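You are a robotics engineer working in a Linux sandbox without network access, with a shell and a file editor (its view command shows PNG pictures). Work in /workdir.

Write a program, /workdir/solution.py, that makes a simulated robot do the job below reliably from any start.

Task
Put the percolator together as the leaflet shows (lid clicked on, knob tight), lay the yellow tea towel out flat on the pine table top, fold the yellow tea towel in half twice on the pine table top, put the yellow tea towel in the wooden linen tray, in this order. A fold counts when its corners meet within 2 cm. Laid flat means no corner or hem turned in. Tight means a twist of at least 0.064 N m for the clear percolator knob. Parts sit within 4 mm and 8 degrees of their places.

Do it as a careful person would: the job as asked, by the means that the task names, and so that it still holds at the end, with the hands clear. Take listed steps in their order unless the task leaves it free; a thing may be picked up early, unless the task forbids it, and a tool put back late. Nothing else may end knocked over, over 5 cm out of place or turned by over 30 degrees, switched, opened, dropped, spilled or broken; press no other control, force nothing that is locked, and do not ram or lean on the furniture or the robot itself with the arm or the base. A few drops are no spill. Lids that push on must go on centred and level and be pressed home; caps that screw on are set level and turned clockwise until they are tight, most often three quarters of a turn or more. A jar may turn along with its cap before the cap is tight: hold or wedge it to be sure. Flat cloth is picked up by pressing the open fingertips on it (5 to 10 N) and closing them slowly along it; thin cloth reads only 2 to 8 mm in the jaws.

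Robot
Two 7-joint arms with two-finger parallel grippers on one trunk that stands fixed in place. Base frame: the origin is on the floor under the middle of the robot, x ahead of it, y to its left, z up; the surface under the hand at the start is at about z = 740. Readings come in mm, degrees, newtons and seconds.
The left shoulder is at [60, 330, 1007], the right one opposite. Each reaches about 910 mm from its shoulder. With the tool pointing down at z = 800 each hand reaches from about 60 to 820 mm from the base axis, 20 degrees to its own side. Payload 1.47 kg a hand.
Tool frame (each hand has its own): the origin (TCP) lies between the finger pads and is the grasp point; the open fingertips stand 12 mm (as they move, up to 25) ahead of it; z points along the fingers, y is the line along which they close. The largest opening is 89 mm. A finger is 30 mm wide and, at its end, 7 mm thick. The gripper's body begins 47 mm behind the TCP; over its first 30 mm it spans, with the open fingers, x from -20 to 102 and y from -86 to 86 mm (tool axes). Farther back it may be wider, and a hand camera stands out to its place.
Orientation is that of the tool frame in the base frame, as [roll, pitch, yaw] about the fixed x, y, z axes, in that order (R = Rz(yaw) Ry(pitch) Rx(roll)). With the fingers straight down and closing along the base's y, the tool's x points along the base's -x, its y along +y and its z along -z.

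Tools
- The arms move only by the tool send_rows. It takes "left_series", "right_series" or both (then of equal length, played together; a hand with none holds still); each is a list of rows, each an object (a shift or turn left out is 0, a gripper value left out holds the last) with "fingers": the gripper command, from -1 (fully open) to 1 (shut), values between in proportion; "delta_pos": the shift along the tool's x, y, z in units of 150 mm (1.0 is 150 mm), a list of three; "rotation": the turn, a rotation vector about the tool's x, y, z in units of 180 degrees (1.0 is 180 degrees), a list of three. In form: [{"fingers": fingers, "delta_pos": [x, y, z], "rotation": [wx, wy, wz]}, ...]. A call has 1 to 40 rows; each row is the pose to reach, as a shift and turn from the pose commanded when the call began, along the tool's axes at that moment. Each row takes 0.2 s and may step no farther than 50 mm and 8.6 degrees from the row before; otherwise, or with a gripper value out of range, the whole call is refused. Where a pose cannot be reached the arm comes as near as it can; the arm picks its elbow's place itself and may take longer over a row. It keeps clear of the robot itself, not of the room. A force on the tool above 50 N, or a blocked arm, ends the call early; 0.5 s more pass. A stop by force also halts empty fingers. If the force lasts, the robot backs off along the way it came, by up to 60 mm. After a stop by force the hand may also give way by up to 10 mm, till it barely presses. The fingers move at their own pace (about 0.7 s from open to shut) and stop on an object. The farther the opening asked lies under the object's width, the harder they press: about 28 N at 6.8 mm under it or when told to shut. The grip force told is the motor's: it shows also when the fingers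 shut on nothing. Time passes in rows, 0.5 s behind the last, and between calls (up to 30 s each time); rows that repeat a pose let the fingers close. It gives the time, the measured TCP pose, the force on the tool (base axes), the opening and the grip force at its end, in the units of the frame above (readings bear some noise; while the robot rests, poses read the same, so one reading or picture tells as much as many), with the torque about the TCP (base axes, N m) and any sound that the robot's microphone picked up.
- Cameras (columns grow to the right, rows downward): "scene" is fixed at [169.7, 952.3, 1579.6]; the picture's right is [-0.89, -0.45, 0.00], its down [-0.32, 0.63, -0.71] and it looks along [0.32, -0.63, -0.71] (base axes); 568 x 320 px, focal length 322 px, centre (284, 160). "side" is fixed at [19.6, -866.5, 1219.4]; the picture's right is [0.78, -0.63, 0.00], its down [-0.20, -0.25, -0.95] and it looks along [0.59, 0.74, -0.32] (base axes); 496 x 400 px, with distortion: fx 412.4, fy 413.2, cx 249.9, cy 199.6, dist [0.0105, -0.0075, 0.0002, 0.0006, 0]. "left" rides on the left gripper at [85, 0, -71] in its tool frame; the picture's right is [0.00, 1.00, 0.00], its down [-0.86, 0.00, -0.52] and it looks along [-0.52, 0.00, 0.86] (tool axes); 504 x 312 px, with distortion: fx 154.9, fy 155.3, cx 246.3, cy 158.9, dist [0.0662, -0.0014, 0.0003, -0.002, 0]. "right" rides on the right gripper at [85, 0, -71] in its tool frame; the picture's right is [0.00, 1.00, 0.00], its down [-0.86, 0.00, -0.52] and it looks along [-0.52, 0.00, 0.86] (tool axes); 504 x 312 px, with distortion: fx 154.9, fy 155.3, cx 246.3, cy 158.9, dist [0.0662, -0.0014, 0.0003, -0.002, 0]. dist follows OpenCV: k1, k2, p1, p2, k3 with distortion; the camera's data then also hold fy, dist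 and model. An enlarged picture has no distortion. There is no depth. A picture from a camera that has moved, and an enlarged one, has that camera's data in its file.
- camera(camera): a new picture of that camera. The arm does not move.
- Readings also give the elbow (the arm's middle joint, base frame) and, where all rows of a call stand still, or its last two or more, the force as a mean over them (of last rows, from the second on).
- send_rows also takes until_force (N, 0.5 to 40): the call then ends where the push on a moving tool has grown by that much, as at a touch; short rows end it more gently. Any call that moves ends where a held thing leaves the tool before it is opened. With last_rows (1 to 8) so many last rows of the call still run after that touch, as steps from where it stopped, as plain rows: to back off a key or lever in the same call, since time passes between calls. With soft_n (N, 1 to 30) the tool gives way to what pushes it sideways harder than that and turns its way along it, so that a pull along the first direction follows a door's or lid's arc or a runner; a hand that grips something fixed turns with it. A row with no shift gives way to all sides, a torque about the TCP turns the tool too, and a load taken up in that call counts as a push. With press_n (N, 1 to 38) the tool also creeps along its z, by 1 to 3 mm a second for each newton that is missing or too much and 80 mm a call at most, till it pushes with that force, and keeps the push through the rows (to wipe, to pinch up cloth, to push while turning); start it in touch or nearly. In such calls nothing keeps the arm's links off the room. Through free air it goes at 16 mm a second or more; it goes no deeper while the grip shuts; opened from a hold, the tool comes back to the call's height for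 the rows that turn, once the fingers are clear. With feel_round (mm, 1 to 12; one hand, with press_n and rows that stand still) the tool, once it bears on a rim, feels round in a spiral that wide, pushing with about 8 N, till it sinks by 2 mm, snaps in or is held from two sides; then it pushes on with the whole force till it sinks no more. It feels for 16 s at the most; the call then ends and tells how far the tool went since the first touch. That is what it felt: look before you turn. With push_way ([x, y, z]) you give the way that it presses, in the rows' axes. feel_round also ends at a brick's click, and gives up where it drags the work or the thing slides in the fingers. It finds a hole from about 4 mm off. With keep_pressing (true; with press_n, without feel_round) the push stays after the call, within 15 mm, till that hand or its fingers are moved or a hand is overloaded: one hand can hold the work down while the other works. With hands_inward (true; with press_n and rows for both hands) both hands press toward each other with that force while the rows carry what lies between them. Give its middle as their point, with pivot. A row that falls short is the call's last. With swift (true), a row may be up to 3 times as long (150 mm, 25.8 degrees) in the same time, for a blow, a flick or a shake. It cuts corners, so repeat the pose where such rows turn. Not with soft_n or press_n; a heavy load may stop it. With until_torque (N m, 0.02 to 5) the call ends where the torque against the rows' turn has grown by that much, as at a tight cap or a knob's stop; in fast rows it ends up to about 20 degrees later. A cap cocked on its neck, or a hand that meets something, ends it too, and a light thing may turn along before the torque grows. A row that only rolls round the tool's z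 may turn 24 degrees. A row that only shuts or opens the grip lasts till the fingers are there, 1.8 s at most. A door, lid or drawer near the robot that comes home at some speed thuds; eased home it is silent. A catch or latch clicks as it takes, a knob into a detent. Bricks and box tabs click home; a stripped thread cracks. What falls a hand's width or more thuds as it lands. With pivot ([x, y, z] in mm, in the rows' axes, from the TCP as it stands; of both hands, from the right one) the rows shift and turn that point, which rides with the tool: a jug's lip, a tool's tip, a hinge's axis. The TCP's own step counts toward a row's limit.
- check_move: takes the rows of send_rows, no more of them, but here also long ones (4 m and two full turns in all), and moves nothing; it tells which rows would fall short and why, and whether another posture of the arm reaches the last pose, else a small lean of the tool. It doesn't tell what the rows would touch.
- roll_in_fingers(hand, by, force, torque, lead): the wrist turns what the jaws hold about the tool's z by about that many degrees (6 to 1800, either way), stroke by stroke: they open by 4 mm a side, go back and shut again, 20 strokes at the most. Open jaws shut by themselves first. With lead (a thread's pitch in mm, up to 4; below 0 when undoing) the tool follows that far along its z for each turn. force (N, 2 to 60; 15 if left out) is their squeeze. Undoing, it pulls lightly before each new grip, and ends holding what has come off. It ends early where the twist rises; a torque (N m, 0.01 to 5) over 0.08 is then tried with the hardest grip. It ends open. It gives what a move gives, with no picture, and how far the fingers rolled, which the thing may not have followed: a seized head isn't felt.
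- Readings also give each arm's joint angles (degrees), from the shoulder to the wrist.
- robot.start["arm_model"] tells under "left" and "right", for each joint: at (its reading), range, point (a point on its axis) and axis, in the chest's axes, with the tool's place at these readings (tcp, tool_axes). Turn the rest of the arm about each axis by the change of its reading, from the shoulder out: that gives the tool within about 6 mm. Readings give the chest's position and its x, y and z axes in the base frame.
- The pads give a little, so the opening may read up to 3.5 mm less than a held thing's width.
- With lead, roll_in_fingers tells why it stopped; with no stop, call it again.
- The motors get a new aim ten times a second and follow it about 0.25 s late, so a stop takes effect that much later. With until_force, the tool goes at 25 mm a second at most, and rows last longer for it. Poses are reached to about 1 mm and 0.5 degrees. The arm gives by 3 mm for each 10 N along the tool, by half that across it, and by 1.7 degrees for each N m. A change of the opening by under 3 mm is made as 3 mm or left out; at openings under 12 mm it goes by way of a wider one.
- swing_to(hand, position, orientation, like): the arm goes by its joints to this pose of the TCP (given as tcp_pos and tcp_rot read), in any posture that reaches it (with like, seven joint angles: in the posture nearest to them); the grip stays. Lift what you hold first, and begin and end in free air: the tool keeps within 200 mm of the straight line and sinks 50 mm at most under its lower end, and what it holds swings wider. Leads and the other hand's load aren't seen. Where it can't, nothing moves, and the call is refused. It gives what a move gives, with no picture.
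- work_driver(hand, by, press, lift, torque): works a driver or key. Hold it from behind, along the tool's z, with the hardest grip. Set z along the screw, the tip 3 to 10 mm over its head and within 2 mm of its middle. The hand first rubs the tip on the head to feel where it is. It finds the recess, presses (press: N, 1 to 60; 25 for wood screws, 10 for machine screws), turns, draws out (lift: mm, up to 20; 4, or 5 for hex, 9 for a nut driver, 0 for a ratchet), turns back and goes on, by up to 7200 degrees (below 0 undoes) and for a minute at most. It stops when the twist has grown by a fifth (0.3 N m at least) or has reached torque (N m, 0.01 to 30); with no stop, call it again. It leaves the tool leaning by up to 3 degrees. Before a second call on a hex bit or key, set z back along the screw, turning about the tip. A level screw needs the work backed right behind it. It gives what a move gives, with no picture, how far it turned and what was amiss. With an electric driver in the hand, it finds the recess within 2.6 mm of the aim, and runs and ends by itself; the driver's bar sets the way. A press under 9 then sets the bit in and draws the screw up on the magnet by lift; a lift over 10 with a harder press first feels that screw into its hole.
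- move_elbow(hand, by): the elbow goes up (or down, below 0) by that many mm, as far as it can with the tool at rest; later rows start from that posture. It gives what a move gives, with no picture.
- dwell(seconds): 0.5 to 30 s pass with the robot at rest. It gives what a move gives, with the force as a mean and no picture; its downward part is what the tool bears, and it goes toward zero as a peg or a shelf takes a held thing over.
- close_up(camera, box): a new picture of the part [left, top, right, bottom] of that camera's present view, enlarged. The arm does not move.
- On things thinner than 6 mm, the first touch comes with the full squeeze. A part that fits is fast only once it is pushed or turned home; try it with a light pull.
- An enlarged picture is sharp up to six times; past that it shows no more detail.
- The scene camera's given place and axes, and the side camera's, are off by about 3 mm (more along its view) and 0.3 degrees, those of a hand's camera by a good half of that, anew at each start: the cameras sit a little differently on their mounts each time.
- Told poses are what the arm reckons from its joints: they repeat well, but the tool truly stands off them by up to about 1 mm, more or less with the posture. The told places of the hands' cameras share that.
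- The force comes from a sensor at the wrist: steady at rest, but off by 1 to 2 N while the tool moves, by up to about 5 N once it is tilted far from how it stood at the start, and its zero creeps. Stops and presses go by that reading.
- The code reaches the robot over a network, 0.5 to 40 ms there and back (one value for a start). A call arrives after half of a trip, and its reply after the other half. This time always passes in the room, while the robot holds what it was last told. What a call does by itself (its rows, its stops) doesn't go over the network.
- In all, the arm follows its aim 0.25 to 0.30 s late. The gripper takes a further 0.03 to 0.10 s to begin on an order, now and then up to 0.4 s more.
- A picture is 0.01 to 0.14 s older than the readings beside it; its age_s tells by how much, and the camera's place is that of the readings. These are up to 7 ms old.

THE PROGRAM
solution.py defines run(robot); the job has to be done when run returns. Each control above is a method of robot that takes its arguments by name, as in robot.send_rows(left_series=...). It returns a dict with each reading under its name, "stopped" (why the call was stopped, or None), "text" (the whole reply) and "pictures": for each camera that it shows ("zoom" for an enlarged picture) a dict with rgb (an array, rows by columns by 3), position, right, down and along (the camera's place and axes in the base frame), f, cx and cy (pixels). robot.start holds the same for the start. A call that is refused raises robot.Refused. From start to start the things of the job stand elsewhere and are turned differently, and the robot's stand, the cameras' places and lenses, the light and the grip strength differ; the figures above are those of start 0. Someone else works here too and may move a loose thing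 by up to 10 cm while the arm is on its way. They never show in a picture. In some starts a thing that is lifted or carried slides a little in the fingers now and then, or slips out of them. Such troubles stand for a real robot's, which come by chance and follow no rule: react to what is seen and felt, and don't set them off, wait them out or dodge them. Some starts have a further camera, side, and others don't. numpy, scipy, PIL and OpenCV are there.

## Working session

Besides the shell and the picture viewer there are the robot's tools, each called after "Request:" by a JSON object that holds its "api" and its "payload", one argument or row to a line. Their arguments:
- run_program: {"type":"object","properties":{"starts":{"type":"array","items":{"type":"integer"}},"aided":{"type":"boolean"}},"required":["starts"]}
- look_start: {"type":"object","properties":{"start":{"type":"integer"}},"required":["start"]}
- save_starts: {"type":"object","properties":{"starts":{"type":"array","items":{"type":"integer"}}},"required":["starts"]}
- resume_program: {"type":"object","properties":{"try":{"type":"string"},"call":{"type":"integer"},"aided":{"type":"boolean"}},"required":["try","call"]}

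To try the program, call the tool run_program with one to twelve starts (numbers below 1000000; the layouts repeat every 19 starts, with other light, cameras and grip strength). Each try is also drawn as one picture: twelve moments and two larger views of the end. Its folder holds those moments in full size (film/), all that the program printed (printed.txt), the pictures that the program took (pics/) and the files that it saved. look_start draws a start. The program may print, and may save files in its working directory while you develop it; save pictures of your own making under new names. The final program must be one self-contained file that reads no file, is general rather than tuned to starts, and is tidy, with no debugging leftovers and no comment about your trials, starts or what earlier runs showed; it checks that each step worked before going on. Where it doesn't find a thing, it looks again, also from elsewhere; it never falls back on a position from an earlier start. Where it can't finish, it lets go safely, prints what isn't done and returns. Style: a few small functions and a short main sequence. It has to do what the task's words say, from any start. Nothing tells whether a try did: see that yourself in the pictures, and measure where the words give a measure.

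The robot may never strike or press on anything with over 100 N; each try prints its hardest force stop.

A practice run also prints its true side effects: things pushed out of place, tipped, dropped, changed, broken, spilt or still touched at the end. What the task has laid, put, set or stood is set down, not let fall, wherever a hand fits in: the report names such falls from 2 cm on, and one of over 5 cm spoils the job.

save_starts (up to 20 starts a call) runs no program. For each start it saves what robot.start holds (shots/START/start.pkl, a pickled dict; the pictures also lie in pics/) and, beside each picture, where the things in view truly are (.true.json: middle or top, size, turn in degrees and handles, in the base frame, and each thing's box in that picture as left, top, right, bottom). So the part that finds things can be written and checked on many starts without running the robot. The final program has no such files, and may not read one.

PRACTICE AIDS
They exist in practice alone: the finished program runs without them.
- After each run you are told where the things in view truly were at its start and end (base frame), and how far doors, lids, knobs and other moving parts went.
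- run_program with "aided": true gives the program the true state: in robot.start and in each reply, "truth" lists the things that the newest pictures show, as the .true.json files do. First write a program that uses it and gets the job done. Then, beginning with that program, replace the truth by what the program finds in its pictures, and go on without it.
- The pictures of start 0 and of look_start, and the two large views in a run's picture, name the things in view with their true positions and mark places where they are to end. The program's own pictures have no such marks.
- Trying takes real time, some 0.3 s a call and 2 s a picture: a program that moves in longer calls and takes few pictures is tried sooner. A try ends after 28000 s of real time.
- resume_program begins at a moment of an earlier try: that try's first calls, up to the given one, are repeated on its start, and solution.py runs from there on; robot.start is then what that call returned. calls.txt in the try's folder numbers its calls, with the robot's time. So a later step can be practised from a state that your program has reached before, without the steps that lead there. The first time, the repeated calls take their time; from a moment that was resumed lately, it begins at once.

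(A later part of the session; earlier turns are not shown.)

```bash
cd /workdir; ls dev; wc -l dev/p*.py; ls runs | tail -30
```

```text
dbg.py
e1.py
e10.py
e11.py
e12.py
e13.py
e14.py
e15.py
e16.py
e17.py
e18.py
e19.py
e2.py
e20.py
e21.py
e22.py
e23.py
e24.py
e25.py
e26.py
e27.py
e28.py
e29.py
e3.py
e30.py
e31.py
e32.py
e33.py
e34.py
e35.py
e36.py
e37.py
e38.py
e39.py
e4.py
e40.py
e41.py
e42.py
e43.py
e44.py
e45.py
e46.py
e47.py
e48.py
e49.py
e5.py
e50.py
e51.py
e6.py
e7.py
e8.py
e9.py
kin.py
lib0.py
mont.py
off.py
old2_p6.py
old3_p6.py
old4_p6.py
old_p4.py
old_p6.py
p0_head.py
p1_arms.py
p2_view.py
p3_parts_see.py
p4_towel_see.py
p5_percolator.py
p6_towel.py
p7_room.py
p8_main.py
r.py
t1.py
t10.py
t11.py
t12.py
t13.py
t14.py
t15.py
t2.py
t20.py
t21.py
t22.py
t23.py
t24.py
t3.py
t4.py
t5.py
t6.py
t7.py
t8.py
t9.py
tw.py
v.py
   42 dev/p0_head.py
  169 dev/p1_arms.py
   96 dev/p2_view.py
   75 dev/p3_parts_see.py
  141 dev/p4_towel_see.py
  234 dev/p5_percolator.py
  505 dev/p6_towel.py
  177 dev/p7_room.py
   48 dev/p8_main.py
 1487 total
083_start19
083_start20
083_start22
083_start23
083_start25
083_start26
084_start21
084_start27
084_start28
084_start29
084_start30
084_start31
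084_start32
084_start33
084_start34
084_start36
084_start37
084_start43
085_start38
085_start39
085_start40
085_start41
085_start42
085_start44
085_start45
085_start46
085_start47
085_start48
085_start51
085_start55
```

```bash
cd /workdir/dev; cat p6_towel.py
```

```text
# ---------------------------------------------------------------- handling the towel

BITE = 38.0    # how much of a hem the jaws take in
STACK = 5.3    # how high four layers stand under a fingertip
Spot = collections.namedtuple("Spot", "pose gap shift")


def level_spot(point, yaw, gap):
    return Spot(pose(point, TABLE + fingertip(gap), yaw), gap, np.zeros(2))


def top_spot(tip):
    """A grip of the top layer alone, a little way in from a pointed place."""
    return level_spot(tip.point + 48 * toward(tip.inward), tip.inward + 90, 44.0)


def edge_spot(point, inward, bite, thickness=1.3):
    """A grip of an edge: one finger holds the cloth down, the other comes along the table and scoops it up."""
    gap, way = bite + 7.0, toward(inward)
    tilt = thickness / (gap + 7)
    middle = point + (bite - gap / 2 - tilt * fingertip(gap)) * way
    return Spot(pose(middle, TABLE + fingertip(gap), inward + 90, np.degrees(tilt) * way), gap, (gap / 2 - 1) * way)


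def tip_spot(sight, tip, inward):
    """A grip of a pointed place: of a flat corner by the hem that lies across `inward`, else across the point."""
    if sight.squareness(tip) > 0.4:
        swing = 45.0 if wrap(inward - tip.inward) > 0 else -45.0
        return edge_spot(tip.point + 17 * toward(tip.inward - swing), tip.inward + swing, BITE)
    middle = tip.point + 24 * toward(tip.inward)
    steps = np.arange(-40.0, 41.0)
    across = toward(tip.inward + 90)
    covered = steps[sight.at(sight.mask, middle + steps[:, None] * across)]
    low, high = (covered.min(), covered.max()) if len(covered) else (0.0, 0.0)
    return level_spot(middle + (low + high) / 2 * across, tip.inward, float(np.clip(high - low + 8, 46, 70)))


def hem_spot(sight, tip, other, inward, pinned):
    """A grip of a hem's end; where that end is folded up, of the top layer alone at the first place wide enough."""
    along, way = unit(other.point - tip.point), toward(inward)
    runs = np.arange(30.0, 135.0, 5.0)
    runs = runs[sight.at(sight.mask, tip.point + (runs[:, None] - 15) * along + 58 * way)]
    if len(runs) and (pinned and norm(other.point - tip.point) < LONG - 20
                      or sight.share < 0.85 and (runs[0] > 40 or sight.squareness(tip) < 0.4)):
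        return level_spot(tip.point + max(runs[0], 70.0) * along + 29 * way, inward + 90, 44.0)
    return tip_spot(sight, tip, inward)


def scoop_pose(point, inward, yaw, gap):
    """The inner fingertip bears on the folded towel at this point, and the outer one on the table beside it."""
    tilt, way, ahead = min(np.arcsin(STACK / (gap + 7)), np.radians(13)), toward(inward), fingertip(gap)
    return pose(point - (ahead * np.sin(tilt) + gap / 2 * np.cos(tilt)) * way,
                TABLE + ahead * np.cos(tilt) + (gap / 2 + 7) * np.sin(tilt), yaw, np.degrees(tilt) * way)


def pair(middle, height, span, angle=90.0, lean=0.0, spin=0.0):
    """Poses for hands that hold a line of the towel between them; a spin of 180 turns their cameras outward."""
    return {h: pose(middle + SIDE[h] * span / 2 * toward(angle), TABLE + height, angle - 90 + SIDE[h] * (90 + spin),
                    lean * toward(angle - 90)) for h in HANDS}


def leaning(arms, xy, height, turn):
    """A pose on the second fold's arc, with the fingers pointing along the cloth as far as the reach allows."""
    poses = [pose(xy, TABLE + height, -90 - turn, lean * toward(-turn)) for lean in np.linspace(min(35, turn / 2), 0, 15)]
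    return next((p for p in poses if norm(p[:2] - 247 * axes_of(p)[:2, 2] - arms.shoulder["right"]) < 693), poses[-1])


class Towel:
    """Both hands' work on the towel, within the clear part of the table from `low` to `high`."""

    def __init__(self, arms, tray, low, high):
        self.arms, self.tray, self.low, self.high = arms, tray, np.array(low, float), np.array(high, float)
        self.mid = np.array([self.low[0] + 200.0, max(self.high[1] - 270.0, (self.high[1] + self.low[1]) / 2 + 10)])
        self.near_hem = max(self.low[0] + 15.0, min(self.high[0] - 372.0, 290.0))
        self.lane, self.level_yaw, self.tried, self.thicker = self.mid[1], {}, [], None

    def usable(self, hand, xy, yaw):
        """The nearest yaw that the wrist can take there."""
        return self.arms.yaw_for(hand, xy, np.clip(self.arms.wrist(hand, xy, yaw), -165.0, 165.0))

    def sight(self, low, high):
        plan = Plan([self.arms.picture("left", patch(low, high, TABLE))], low, high, TABLE + 2)
        return Sight(plan, (plan.xy > self.low + 2).all(-1) & (plan.xy[..., 0] < self.high[0] - 2))

    def look(self, across=0.0, closely=True):
        xy = np.array([self.mid[0] + 10.0, max(self.mid[1] + across, -40.0)])
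        self.arms.travel({"left": pose(xy, TABLE + 380, self.usable("left", xy, 0.0), (-8, 0))}, TABLE + 260, gap=OPEN)
        sight = self.sight(self.low - [10, 20], self.high + [10, 60])
        if closely:
            sight = self.sight(np.floor(sight.outline.min(0) - 40), np.ceil(sight.outline.max(0) + 40))
        draw(self, sight)  #DBG
        return sight

    def corner_look(self, corner, tag=''):  #DBG
        """The loose corners' surroundings, seen closely from straight above."""  #DBG
        self.arms.travel({"left": pose(corner + [70, -25], TABLE + 190, 0.0)}, TABLE + 190, gap=OPEN)  #DBG
        sight = self.sight(np.floor(corner - [50, 170]), np.floor(corner + [130, 60]))  #DBG
        draw(self, sight, tag)  #DBG
        return sight  #DBG
  #DBG
    def cramp(self, hand, spot):
        """By how much the hand at this spot would be short of room or of reach."""
        place, ahead, across = spot.pose[:2], toward(spot.pose[3]), toward(spot.pose[3] + 90)
        fingers = np.array([place + a * ahead + b * across * (spot.gap / 2 + 7) for a in (-15, 15) for b in (-1, 1)])
        body = np.array([place + a * ahead + b * across for a in (-102, 20) for b in (-70, 70)])
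        radius = norm(place - self.arms.shoulder[hand])
        return max(0.0, self.low[1] + 25 - fingers[:, 1].min(), fingers[:, 1].max() - self.high[1] + 4,
                   self.low[0] + 5 - place[0], fingers[:, 0].max() - self.high[0] + 3,
                   *(body.max(0) - self.high - [40, 70]), radius - 675, 195 - radius,
                   abs(self.arms.wrist(hand, place, spot.pose[3])) - 168)

    def facing(self, hand, spot, span):
        """The spot, turned so that the wrist can later point the cloth's `span` at the other hand."""
        turn = wrap(-90.0 * SIDE[hand] - span)
        best = min((spot._replace(pose=turned(spot.pose, 180.0 * k)) for k in range(-4, 5)),
                   key=lambda s: 50 * self.cramp(hand, s) + abs(SIDE[hand] * (s.pose[3] + turn) - 60.0))
        self.level_yaw[hand] = best.pose[3] + turn
        return best

    def touch_down(self, spots, press):
        """Set the fingertips on their spots."""
        arms = self.arms
        mark(spots)  #DBG
        if arms.travel({h: raised(s.pose, 70) for h, s in spots.items()}, TABLE + 200):
            raise Failed("the towel is out of reach")
        for hand, spot in spots.items():
            arms.fingers([hand], spot.gap)
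        arms.move({h: raised(s.pose, 45) for h, s in spots.items()}, speed=100)
        arms.move({h: raised(s.pose, 2) for h, s in spots.items()}, speed=25, until_force=press)
        arms.fingers(spots, [None] * 4, press_n=press)
        if max(arms.place(h)[2] - s.pose[2] for h, s in spots.items()) > 22:
            raise Failed("something is in the way of the fingers")

    def pinch(self, spots):
        arms = self.arms
        self.tried += [spot.pose[:2] for spot in spots.values()]
        self.touch_down(spots, 7)
        gaps = {h: s.gap for h, s in spots.items()}
        for _ in range(8):
            if not arms.work_fingers({h: (gaps[h], 0.0, s.shift * gaps[h] / s.gap) for h, s in spots.items()}, 7):
                break
            gaps = {h: arms.gap(h) for h in spots}
        say(arms, 'shut', *spots)  #DBG
        self.carry({h: raised(arms.aim[h], 20) for h in spots}, speed=60)
        if min(arms.gap(h) for h in spots) < 1.3:
            raise Failed("the grip of the towel is too slight")

    def holds(self, hand):
        return 0.8 < self.arms.gap(hand) < 18

    def carry(self, ways, speed=130.0):
        if self.arms.move(ways, speed=speed):
            raise Failed("the towel could not be carried on")
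        if not all(self.holds(h) for h in ways):
            raise Failed("the towel is not in the hand")

    def smooth_out(self, way, apart=np.zeros(2)):
        """Let go, and stroke the pinched-up ends out along this way without touching what lies flat."""
        arms = self.arms
        arms.fingers(HANDS, 21.0)
        ends = {h: shifted(arms.aim[h], 42 * way) for h in HANDS}
        arms.move({h: [end, shifted(raised(end, 70), SIDE[h] * apart)] for h, end in ends.items()}, speed=80)

    def let_go(self, across=None):
        """Set down whatever the hands hold, on the clear part of the table."""
        arms = self.arms
        for hand in sorted(HANDS, key=lambda h: self.holds(h) * arms.aim[h][2]):
            place = arms.aim[hand]
            if self.holds(hand) and place[2] > TABLE + 70:
                xy = np.array([self.mid[0] + 60, self.mid[1] + 150 * SIDE[hand] if across is None else across])
                yaw = self.usable(hand, xy, place[3])
                arms.move({hand: [pose(xy - [60, 40 * SIDE[hand]], max(place[2], TABLE + 110), yaw), pose(xy, TABLE + 90, yaw)]}, speed=150)
                arms.move({hand: pose(xy, TABLE + 45, yaw)}, speed=25, until_force=5)
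            arms.fingers([hand], max(50.0, arms.gap(hand)))
            arms.move({hand: raised(arms.aim[hand], 60)})
            park(arms, hand)

    # ---- spreading

    def trail(self, lift):
        """Let the towel hang from the right hand, then draw it over the table: its lowest corner comes last."""
        arms = self.arms

        def at(across, height, lean):
            xy = self.mid + [0, across]
            return pose(xy, TABLE + height, self.usable("right", xy, -30.0), lean * unit(xy - arms.shoulder["right"]))

        self.carry({"right": [raised(arms.aim["right"], lift), at(190, 570, 55)]}, speed=200)
        arms.wait(1.0)
        self.carry({"right": [at(170, 520, 48), at(-130, 270, 0), at(-250, 230, 0)]})

    def abreast(self, x, height, width, lean=0.0):
        """Poses for the hands side by side."""
        places = {h: np.array([x, self.lane + SIDE[h] * width / 2]) for h in HANDS}
        return {h: pose(xy, TABLE + height, self.usable(h, xy, self.level_yaw[h]), (lean, 0)) for h, xy in places.items()}

    def carry_both(self, stands, speed=130.0):
        self.carry({h: [poses[h] for poses in stands] for h in HANDS}, speed)

    def carry_abreast(self, *stations):
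        self.carry_both([self.abreast(*station) for station in stations])

    def stretch(self, most):
        """Lift the towel between the hands and draw it taut; returns how far apart they get."""
        arms, x = self.arms, self.low[0] + 170.0
        width = min(norm(arms.place("left") - arms.place("right")), 280.0)
        self.carry({h: raised(arms.aim[h], max(0.0, TABLE + 120 - arms.aim[h][2])) for h in HANDS})
        self.carry_abreast((x, 400, width))
        arms.move(self.abreast(x, 400, most), speed=25, until_force=2.0)
        width, self.thicker = norm(arms.place("left") - arms.place("right")), max(HANDS, key=arms.gap)
        log('WIDTH', round(width), arms.gap('left'), arms.gap('right'), arms.force('left'), [round(arms.aim[h][3]) for h in HANDS])  #DBG
        return width

    def lay(self, width, length):
        """Draw the hanging towel over the table's front edge, and down flat behind it."""
        edge, end = self.low[0], self.near_hem + length
        self.carry_abreast((edge - 25, 380, width, -22), (edge - 25, length - 35, width, -22), (edge + 140, 130, width),
                           (end - 40, 50, width), (end, 31, width))
        if length > 280: probe(self.arms, 'lay', *HANDS, r=50)  #DBG
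        self.smooth_out(toward(0))

    def hem_spots(self, sight, pinning):
        """Grips for the ends of the likeliest long hem that the hands can get at, if there is one."""
        for score, left, right, inward in sight.long_hems():
            spots = {hand: self.facing(hand, hem_spot(sight, tip, other, inward, hand == pinning),
                                       heading(other.point - tip.point))
                     for hand, tip, other in (("left", left, right), ("right", right, left))}
            log('HEM', round(score, 2), [(round(s.gap), round(self.cramp(h, s))) for h, s in spots.items()]) if score > 0.55 else 0  #DBG
            if score > 0.55 and max(self.cramp(h, s) for h, s in spots.items()) < 4:
                overhang = np.maximum(0.0, [norm(spots[h].pose[:2] - t.point) - 25 for h, t in zip(HANDS, (left, right))])
                self.lane = self.mid[1] + overhang @ [-0.9, 0.45]
                return spots
        return None

    def first_spot(self, sight, layered):
        """Where to take the towel to let it hang: best by one of its own corners."""
        middle = sight.outline.mean(0)
        choices = [(-9.0, level_spot(middle, 0.0, 60.0), 0.0)]
        for tip in sight.tips:
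            worth = sight.squareness(tip) + norm(tip.point - middle) / 100
            choices += [(worth, tip_spot(sight, tip, tip.inward + turn), tip.inward) for turn in (-45, 45)]
            choices += [(worth - (-0.5 if layered else 0.5), top_spot(tip), tip.inward)]

        def promise(choice):
            spot = self.facing("right", *choice[1:])
            used = sum(norm(spot.pose[:2] - earlier) < 30 for earlier in self.tried[-3:])
            return choice[0] - 2 * used - self.cramp("right", spot) - 10 * bool(self.cramp("right", spot))

        return self.facing("right", *max(choices, key=promise)[1:])

    def lay_by_diagonal(self, first, lift=120.0):
        """Hang the towel from this spot, take the corner that trails, and lay it down from these two."""
        arms, self.lane = self.arms, self.mid[1]
        park(arms, "left")
        self.pinch({"right": first})
        self.trail(lift)
        sight = self.look(110, closely=False)
        tip = max(sight.tips, key=lambda t: t.point[1])
        log('TRAIL', round(tip.point[1] - arms.place("right")[1]), round(sight.squareness(tip), 1))  #DBG
        spot = self.facing("left", tip_spot(sight, tip, tip.inward + 45 * np.sign(wrap(-90 - tip.inward))), tip.inward)
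        if tip.point[1] < arms.place("right")[1] + 270 or self.cramp("left", spot):
            park(arms, "left")
            down = shifted(raised(arms.aim["right"], -180), (0, 10))
            arms.move({"right": down}, speed=130)
            raise Failed("the towel trails too short")
        self.pinch({"left": spot})
        self.lay(self.stretch(500.0) - 20, 260)

    def take_out(self):
        """Draw the towel out of the linen tray."""
        park(self.arms, "left")
        view, middle = self.tray.find(), self.tray.middle
        plan = Plan([view], middle - 175, middle + 175, TABLE + 12)
        cloth = plan.xy[towel_mask(plan, plan.seen) & (np.linalg.norm(plan.xy - middle, axis=2) < 100)]
        if len(cloth) < 2000:
            raise Failed("the towel was not found")
        spot = level_spot(middle + np.clip(cloth.mean(0) - middle, -55, 55), 0.0, 50.0)
        self.lay_by_diagonal(self.facing("right", spot._replace(pose=raised(spot.pose, 10)), 0.0), lift=300.0)

    def seek(self):
        """The towel on the table, or None if it doesn't show from any side."""
        for across in (0.0, 120.0):
            with contextlib.suppress(Failed):
                return self.look(across)

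    def lies_flat(self, sight, slack):
        ends = sight.corners[:, 1]
        return sight.is_box(LONG, SHORT, slack) and self.low[1] + 20 < ends.min() and ends.max() < self.high[1] - 15

    def press_corners(self, sight):
        """Press down the corners, which the grips leave curled up."""
        near_left, near_right, far_right, far_left = sight.corners
        park(self.arms, "left")
        for left, right, inset in ((far_left, far_right, -8), (near_left, near_right, 8)):
            tips = pair((left + right) / 2 + [inset, 0], fingertip(0) + 1, norm(left - right) - 26, heading(left - right))
            self.touch_down({h: Spot(p, 0.0, np.zeros(2)) for h, p in tips.items()}, 15)
            self.arms.move({h: raised(p, 60) for h, p in tips.items()}, speed=60)
        park(self.arms, *HANDS)

    def spread(self, sight, before, folded):
        """One round of spreading; returns whether it went by a long hem.

        `before` is the share that lay open before the last round, if that went by a long hem."""
        layered = folded or before and sight.share < 0.68
        spots = None if layered else self.hem_spots(sight, self.thicker if sight.share < before + 0.02 else None)
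        if spots:
            self.pinch(spots)
            self.lay(self.stretch(LONG) - 6, SHORT - BITE)
        else:
            self.lay_by_diagonal(self.first_spot(sight, layered))
        return bool(spots)

    def lay_flat(self, folded):
        """Spread it out, round after round, till it lies flat and square; returns that sight of it."""
        before = 0.0
        for count in range(30):
            try:
                sight, slack = self.seek(), np.interp(count, [10, 26], [12, 22])
                if not sight:
                    self.take_out()
                elif self.lies_flat(sight, slack):
                    log('PRESS')  #DBG
                    self.press_corners(sight)
                    sight = self.look()
                    if self.lies_flat(sight, slack + 2):
                        return sight
                else:
                    before = sight.share * self.spread(sight, before, folded and not count)
            except Failed as trouble:
                log('TROUBLE', trouble)  #DBG
                before = 0.0
                self.let_go()
            park(self.arms, "right", "left")
        raise Failed("the towel would not lie flat")

    # ---- folding

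    def fold_once(self, sight):
        """Lift the towel by the middles of its short hems, and draw it over the table's edge with both halves hanging."""
        arms, edge = self.arms, self.low[0]
        near_left, near_right, far_right, far_left = sight.corners
        left, right = (near_left + far_left) / 2, (near_right + far_right) / 2
        middle, span, angle = (left + right) / 2, norm(left - right) - 38, heading(left - right)
        self.pinch({h: Spot(p, 48.0, np.zeros(2)) for h, p in pair(middle, fingertip(48), span, angle).items()})

        across, last = max(min(self.high[1] - 255, -125), self.low[1] + 228), max(475 - edge, 230)

        def at(run, height, lean=0.0):
            return pair(np.array([edge + run, across]), height, span - 2, lean=lean)

        self.carry_both([pair(middle, 215, span - 2, angle), at(-30, 215, -22)])
        arms.wait(1.0)
        self.carry_both([at(-30, 145, -22), at(90, 95), at(last - 40, 48), at(last, 31)], 100)
        probe(arms, 'half')  #DBG
        ends = arms.aim["left"][:2], arms.aim["right"][:2]
        arms.fingers(["left"], 24)
        arms.fingers(["right"], 16)
        arms.move({"left": raised(arms.aim["left"], 40)}, speed=60)
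        return ends

    def fold_again(self, left, right):
        """Lead the crease's right end, which still stands between the fingers, round by the near side onto its left end."""
        arms = self.arms
        outline = self.look(80).outline
        log('HALF', round(np.ptp(outline[outline[:, 1] > left[1] - 120, 0])))  #DBG
        if abs(np.ptp(outline[outline[:, 1] > left[1] - 120, 0]) - SHORT / 2) > 25:
            raise Failed("the first fold is uneven")
        park(arms, "left")
        arms.fingers(["right"], [0, 0])
        middle, radius = (left + right) / 2, norm(left - right) / 2
        stations = [(middle + np.sqrt(radius ** 2 - (height - 31) ** 2) * toward(-90 - turn), height, turn)
                    for turn, height in ((12, 62), (35, 90), (62, 105), (90, 110), (118, 105), (145, 88), (168, 62))]
        way = [leaning(arms, xy, height, turn) for xy, height, turn in stations + [(left + [8, 0], 45, 180)]]
        log('LEAN', *[round(norm(p[4:])) for p in way[-3:]])  #DBG
        self.carry({"right": way + [pose(left - [4, 0], TABLE + 37, -270)]}, speed=100)
        arms.fingers(["right"], 24)
        arms.move({"right": raised(arms.aim["right"], 40)}, speed=60)
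        self.last_corner = left - [150, -19]  #DBG
        park(arms, "right")

    def smooth(self, sight):
        """Hold the fold down at its open end, and stroke the top layers taut toward the loose corners."""
        arms = self.arms
        loose, fold, closed, _ = sight.corners
        along, back = unit(loose - fold), unit(closed - fold)
        tips = {"right": pose(fold + 10 * along + 17 * back, TABLE + 31, heading(back), 5 * along),
                "left": pose(loose - 42 * along + 28 * back, TABLE + 31, heading(back) + 180, -5 * along)}
        arms.travel({"left": raised(tips["left"], 35), "right": shifted(raised(tips["right"], 26), -22 * along)}, TABLE + 200, gap=0)
        arms.move({"right": raised(tips["right"], 4)}, speed=25)
        for hand, press in (("right", 8.0), ("left", 1.5), ("left", 1.5)):
            arms.move({hand: raised(tips[hand], 2)}, speed=25, until_force=press)
            arms.fingers([hand], [None] * 5, press_n=press)
            if hand == "left":
                arms.move({hand: shifted(arms.aim[hand], 18 * along)}, speed=15, press_n=press)
                arms.move({hand: [raised(arms.aim[hand], 30), raised(tips[hand], 35)]}, speed=60)
                probe(arms, 'stroke')  #DBG
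        arms.move({"right": raised(arms.aim["right"], 45)}, speed=60)
        park(arms, "right")

    def pat(self, sight, floor):
        """Press the loose corners down with shut fingers."""
        arms = self.arms
        loose, fold, _, crease = sight.corners
        along, back = unit(fold - loose), unit(crease - loose)
        for run, depth in ((14, 9), (5, -1)):
            xy = loose + run * along + depth * back
            tip = pose(xy, floor + 28, arms.easy_yaw("right", xy, heading(along), 180, wrist=-60.0))
            arms.travel({"right": raised(tip, 40)}, TABLE + 130, gap=0)
            arms.move({"right": tip}, speed=25, until_force=4)
            arms.fingers(["right"], [None] * 6, press_n=15)
            arms.move({"right": raised(tip, 40)}, speed=60)
        park(arms, "right")

    def in_quarters(self, look, slack):
        """A sight that shows the towel in quarters, with nothing short and nothing sticking out."""
        for across in (0.0, 70.0, -50.0):
            with contextlib.suppress(Failed):
                sight = look(across)
                if sight.is_box(LONG / 2 + 3, SHORT / 2 + 1, slack, spare=3.0):
                    park(self.arms, "left")
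                    return sight
        raise Failed("the folded towel's corners do not meet")

    def fold_twice(self, sight):
        """Returns the sight of the folded towel."""
        log('FOLD1', self.arms.now['t'])  #DBG
        park(self.arms, "left")
        self.fold_again(*self.fold_once(sight))
        probe(self.arms, 'folded')  #DBG
        self.smooth(self.in_quarters(self.look, 30))
        probe(self.arms, 'smoothed')  #DBG
        self.pat(self.in_quarters(self.look, 20), TABLE)
        probe(self.arms, 'patted')  #DBG
        self.corner_look(self.last_corner, 'patted')  #DBG
        return self.in_quarters(self.look, 11.5)

    # ---- putting it away

    def scoop(self, sight):
        """Take all four layers at both ends of the crease."""
        arms = self.arms
        _, _, right, left = sight.corners
        along = unit(left - right)
        inward, gaps = heading(along) + 90, np.r_[np.linspace(60, 14, 12), 5, 5, 5]
        points = {"left": left - 26 * along + 52 * toward(inward), "right": right + 26 * along + 52 * toward(inward)}
        strokes = {h: np.array([scoop_pose(points[h], inward, inward - 180 + 270 * SIDE[h], gap) for gap in gaps])
                   for h in HANDS}
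        for hand in HANDS:
            arms.swing(hand, shifted(raised(strokes[hand][0], 260), 50 * SIDE[hand] * along))
        self.touch_down({h: Spot(strokes[h][0], gaps[0], np.zeros(2)) for h in HANDS}, 24)
        for stroke in strokes.values():
            stroke[:, 2] -= 0.3 * fingertip(gaps)
        for first, last in ((0, 4), (4, 8), (8, 15)):
            steps = np.minimum(np.arange(first, last) + 1, len(gaps) - 1)
            arms.call("send_rows", HANDS, press_n=24, **{
                h + "_series": arms.rows(h, raised(stroke[steps], arms.aim[h][2] - stroke[first, 2]),
                                         np.where(gaps < 13, 0.0, gaps)[first:last]) for h, stroke in strokes.items()})
        arms.call("send_rows", HANDS, **{h + "_series": arms.rows(h, [raised(arms.aim[h], 10 * k) for k in (1, 2, 3, 3)], [None] * 4)
                                         for h in HANDS})
        log('LIFT', *[arms.gap(h) for h in HANDS])  #DBG

    def put_in(self, sight, middle, yaw):
        """Let the folded towel hang by its crease, and draw it over the tray's near wall and down inside."""
        arms = self.arms
        self.scoop(sight)
        left, right = arms.aim["left"][:2], arms.aim["right"][:2]
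        start, span, angle = (left + right) / 2, norm(left - right), heading(left - right)
        wall = middle + 5 * toward(yaw) - TRAY_WIDTH / 2 * toward(yaw - 90)

        def at(run, height, lean=0.0):
            return pair(wall + run * toward(yaw - 90), height, span, yaw, lean, 180)

        self.carry_both([pair(start - [run, 0], height, span, angle, 0, 180) for run, height in ((40, 120), (100, 200))]
                        + [at(-45, 230, -15)], 110)
        arms.wait(1.0)
        self.carry_both([at(-45, 175, -15), at(20, 162), at(70, 120), at(130, 75), at(165, 42), at(165, 38)], 90)
        arms.fingers(HANDS, [21, 30, 40])
        arms.move({h: [raised(arms.aim[h], 55), shifted(raised(arms.aim[h], 110), (0, 70 * SIDE[h]))] for h in HANDS}, speed=80)

    def look_in(self, across):
        """The towel in the tray, seen from as straight above as the left hand gets."""
        arms, middle = self.arms, self.tray.middle
        out = unit(middle - arms.shoulder["left"])
        arms.travel({"left": pose(middle - 120 * out + across * toward(heading(out) + 90), TABLE + 300, heading(out) + 180, 25 * out)}, TABLE + 260, gap=OPEN)
        low, high = np.floor(middle - 175), np.floor(middle + 175)
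        plan = Plan([arms.picture("left", patch(low, high, TABLE))], low, high, TABLE + 12)
        sight = Sight(plan, plan.seen)
        draw(self, sight)  #DBG
        return sight

    def stow(self, sight):
        """Slide the linen tray up beside the folded towel, and lay that in."""
        arms, tray = self.arms, self.tray
        tray.slide(np.array([410.0, sight.corners[:, 1].min() - 25 - TRAY_LENGTH / 2]), 90.0)
        sight = self.in_quarters(self.look, 20)
        try:
            self.put_in(sight, tray.middle, tray.yaw)
        except Failed:
            self.let_go(sight.corners[:, 1].mean())
            raise
        park(arms, "right", "left")
        probe(arms, 'in')  #DBG
        self.pat(self.in_quarters(self.look_in, 20), TABLE + 6)
        probe(arms, 'end')  #DBG
        self.in_quarters(self.look_in, 11.5)
```

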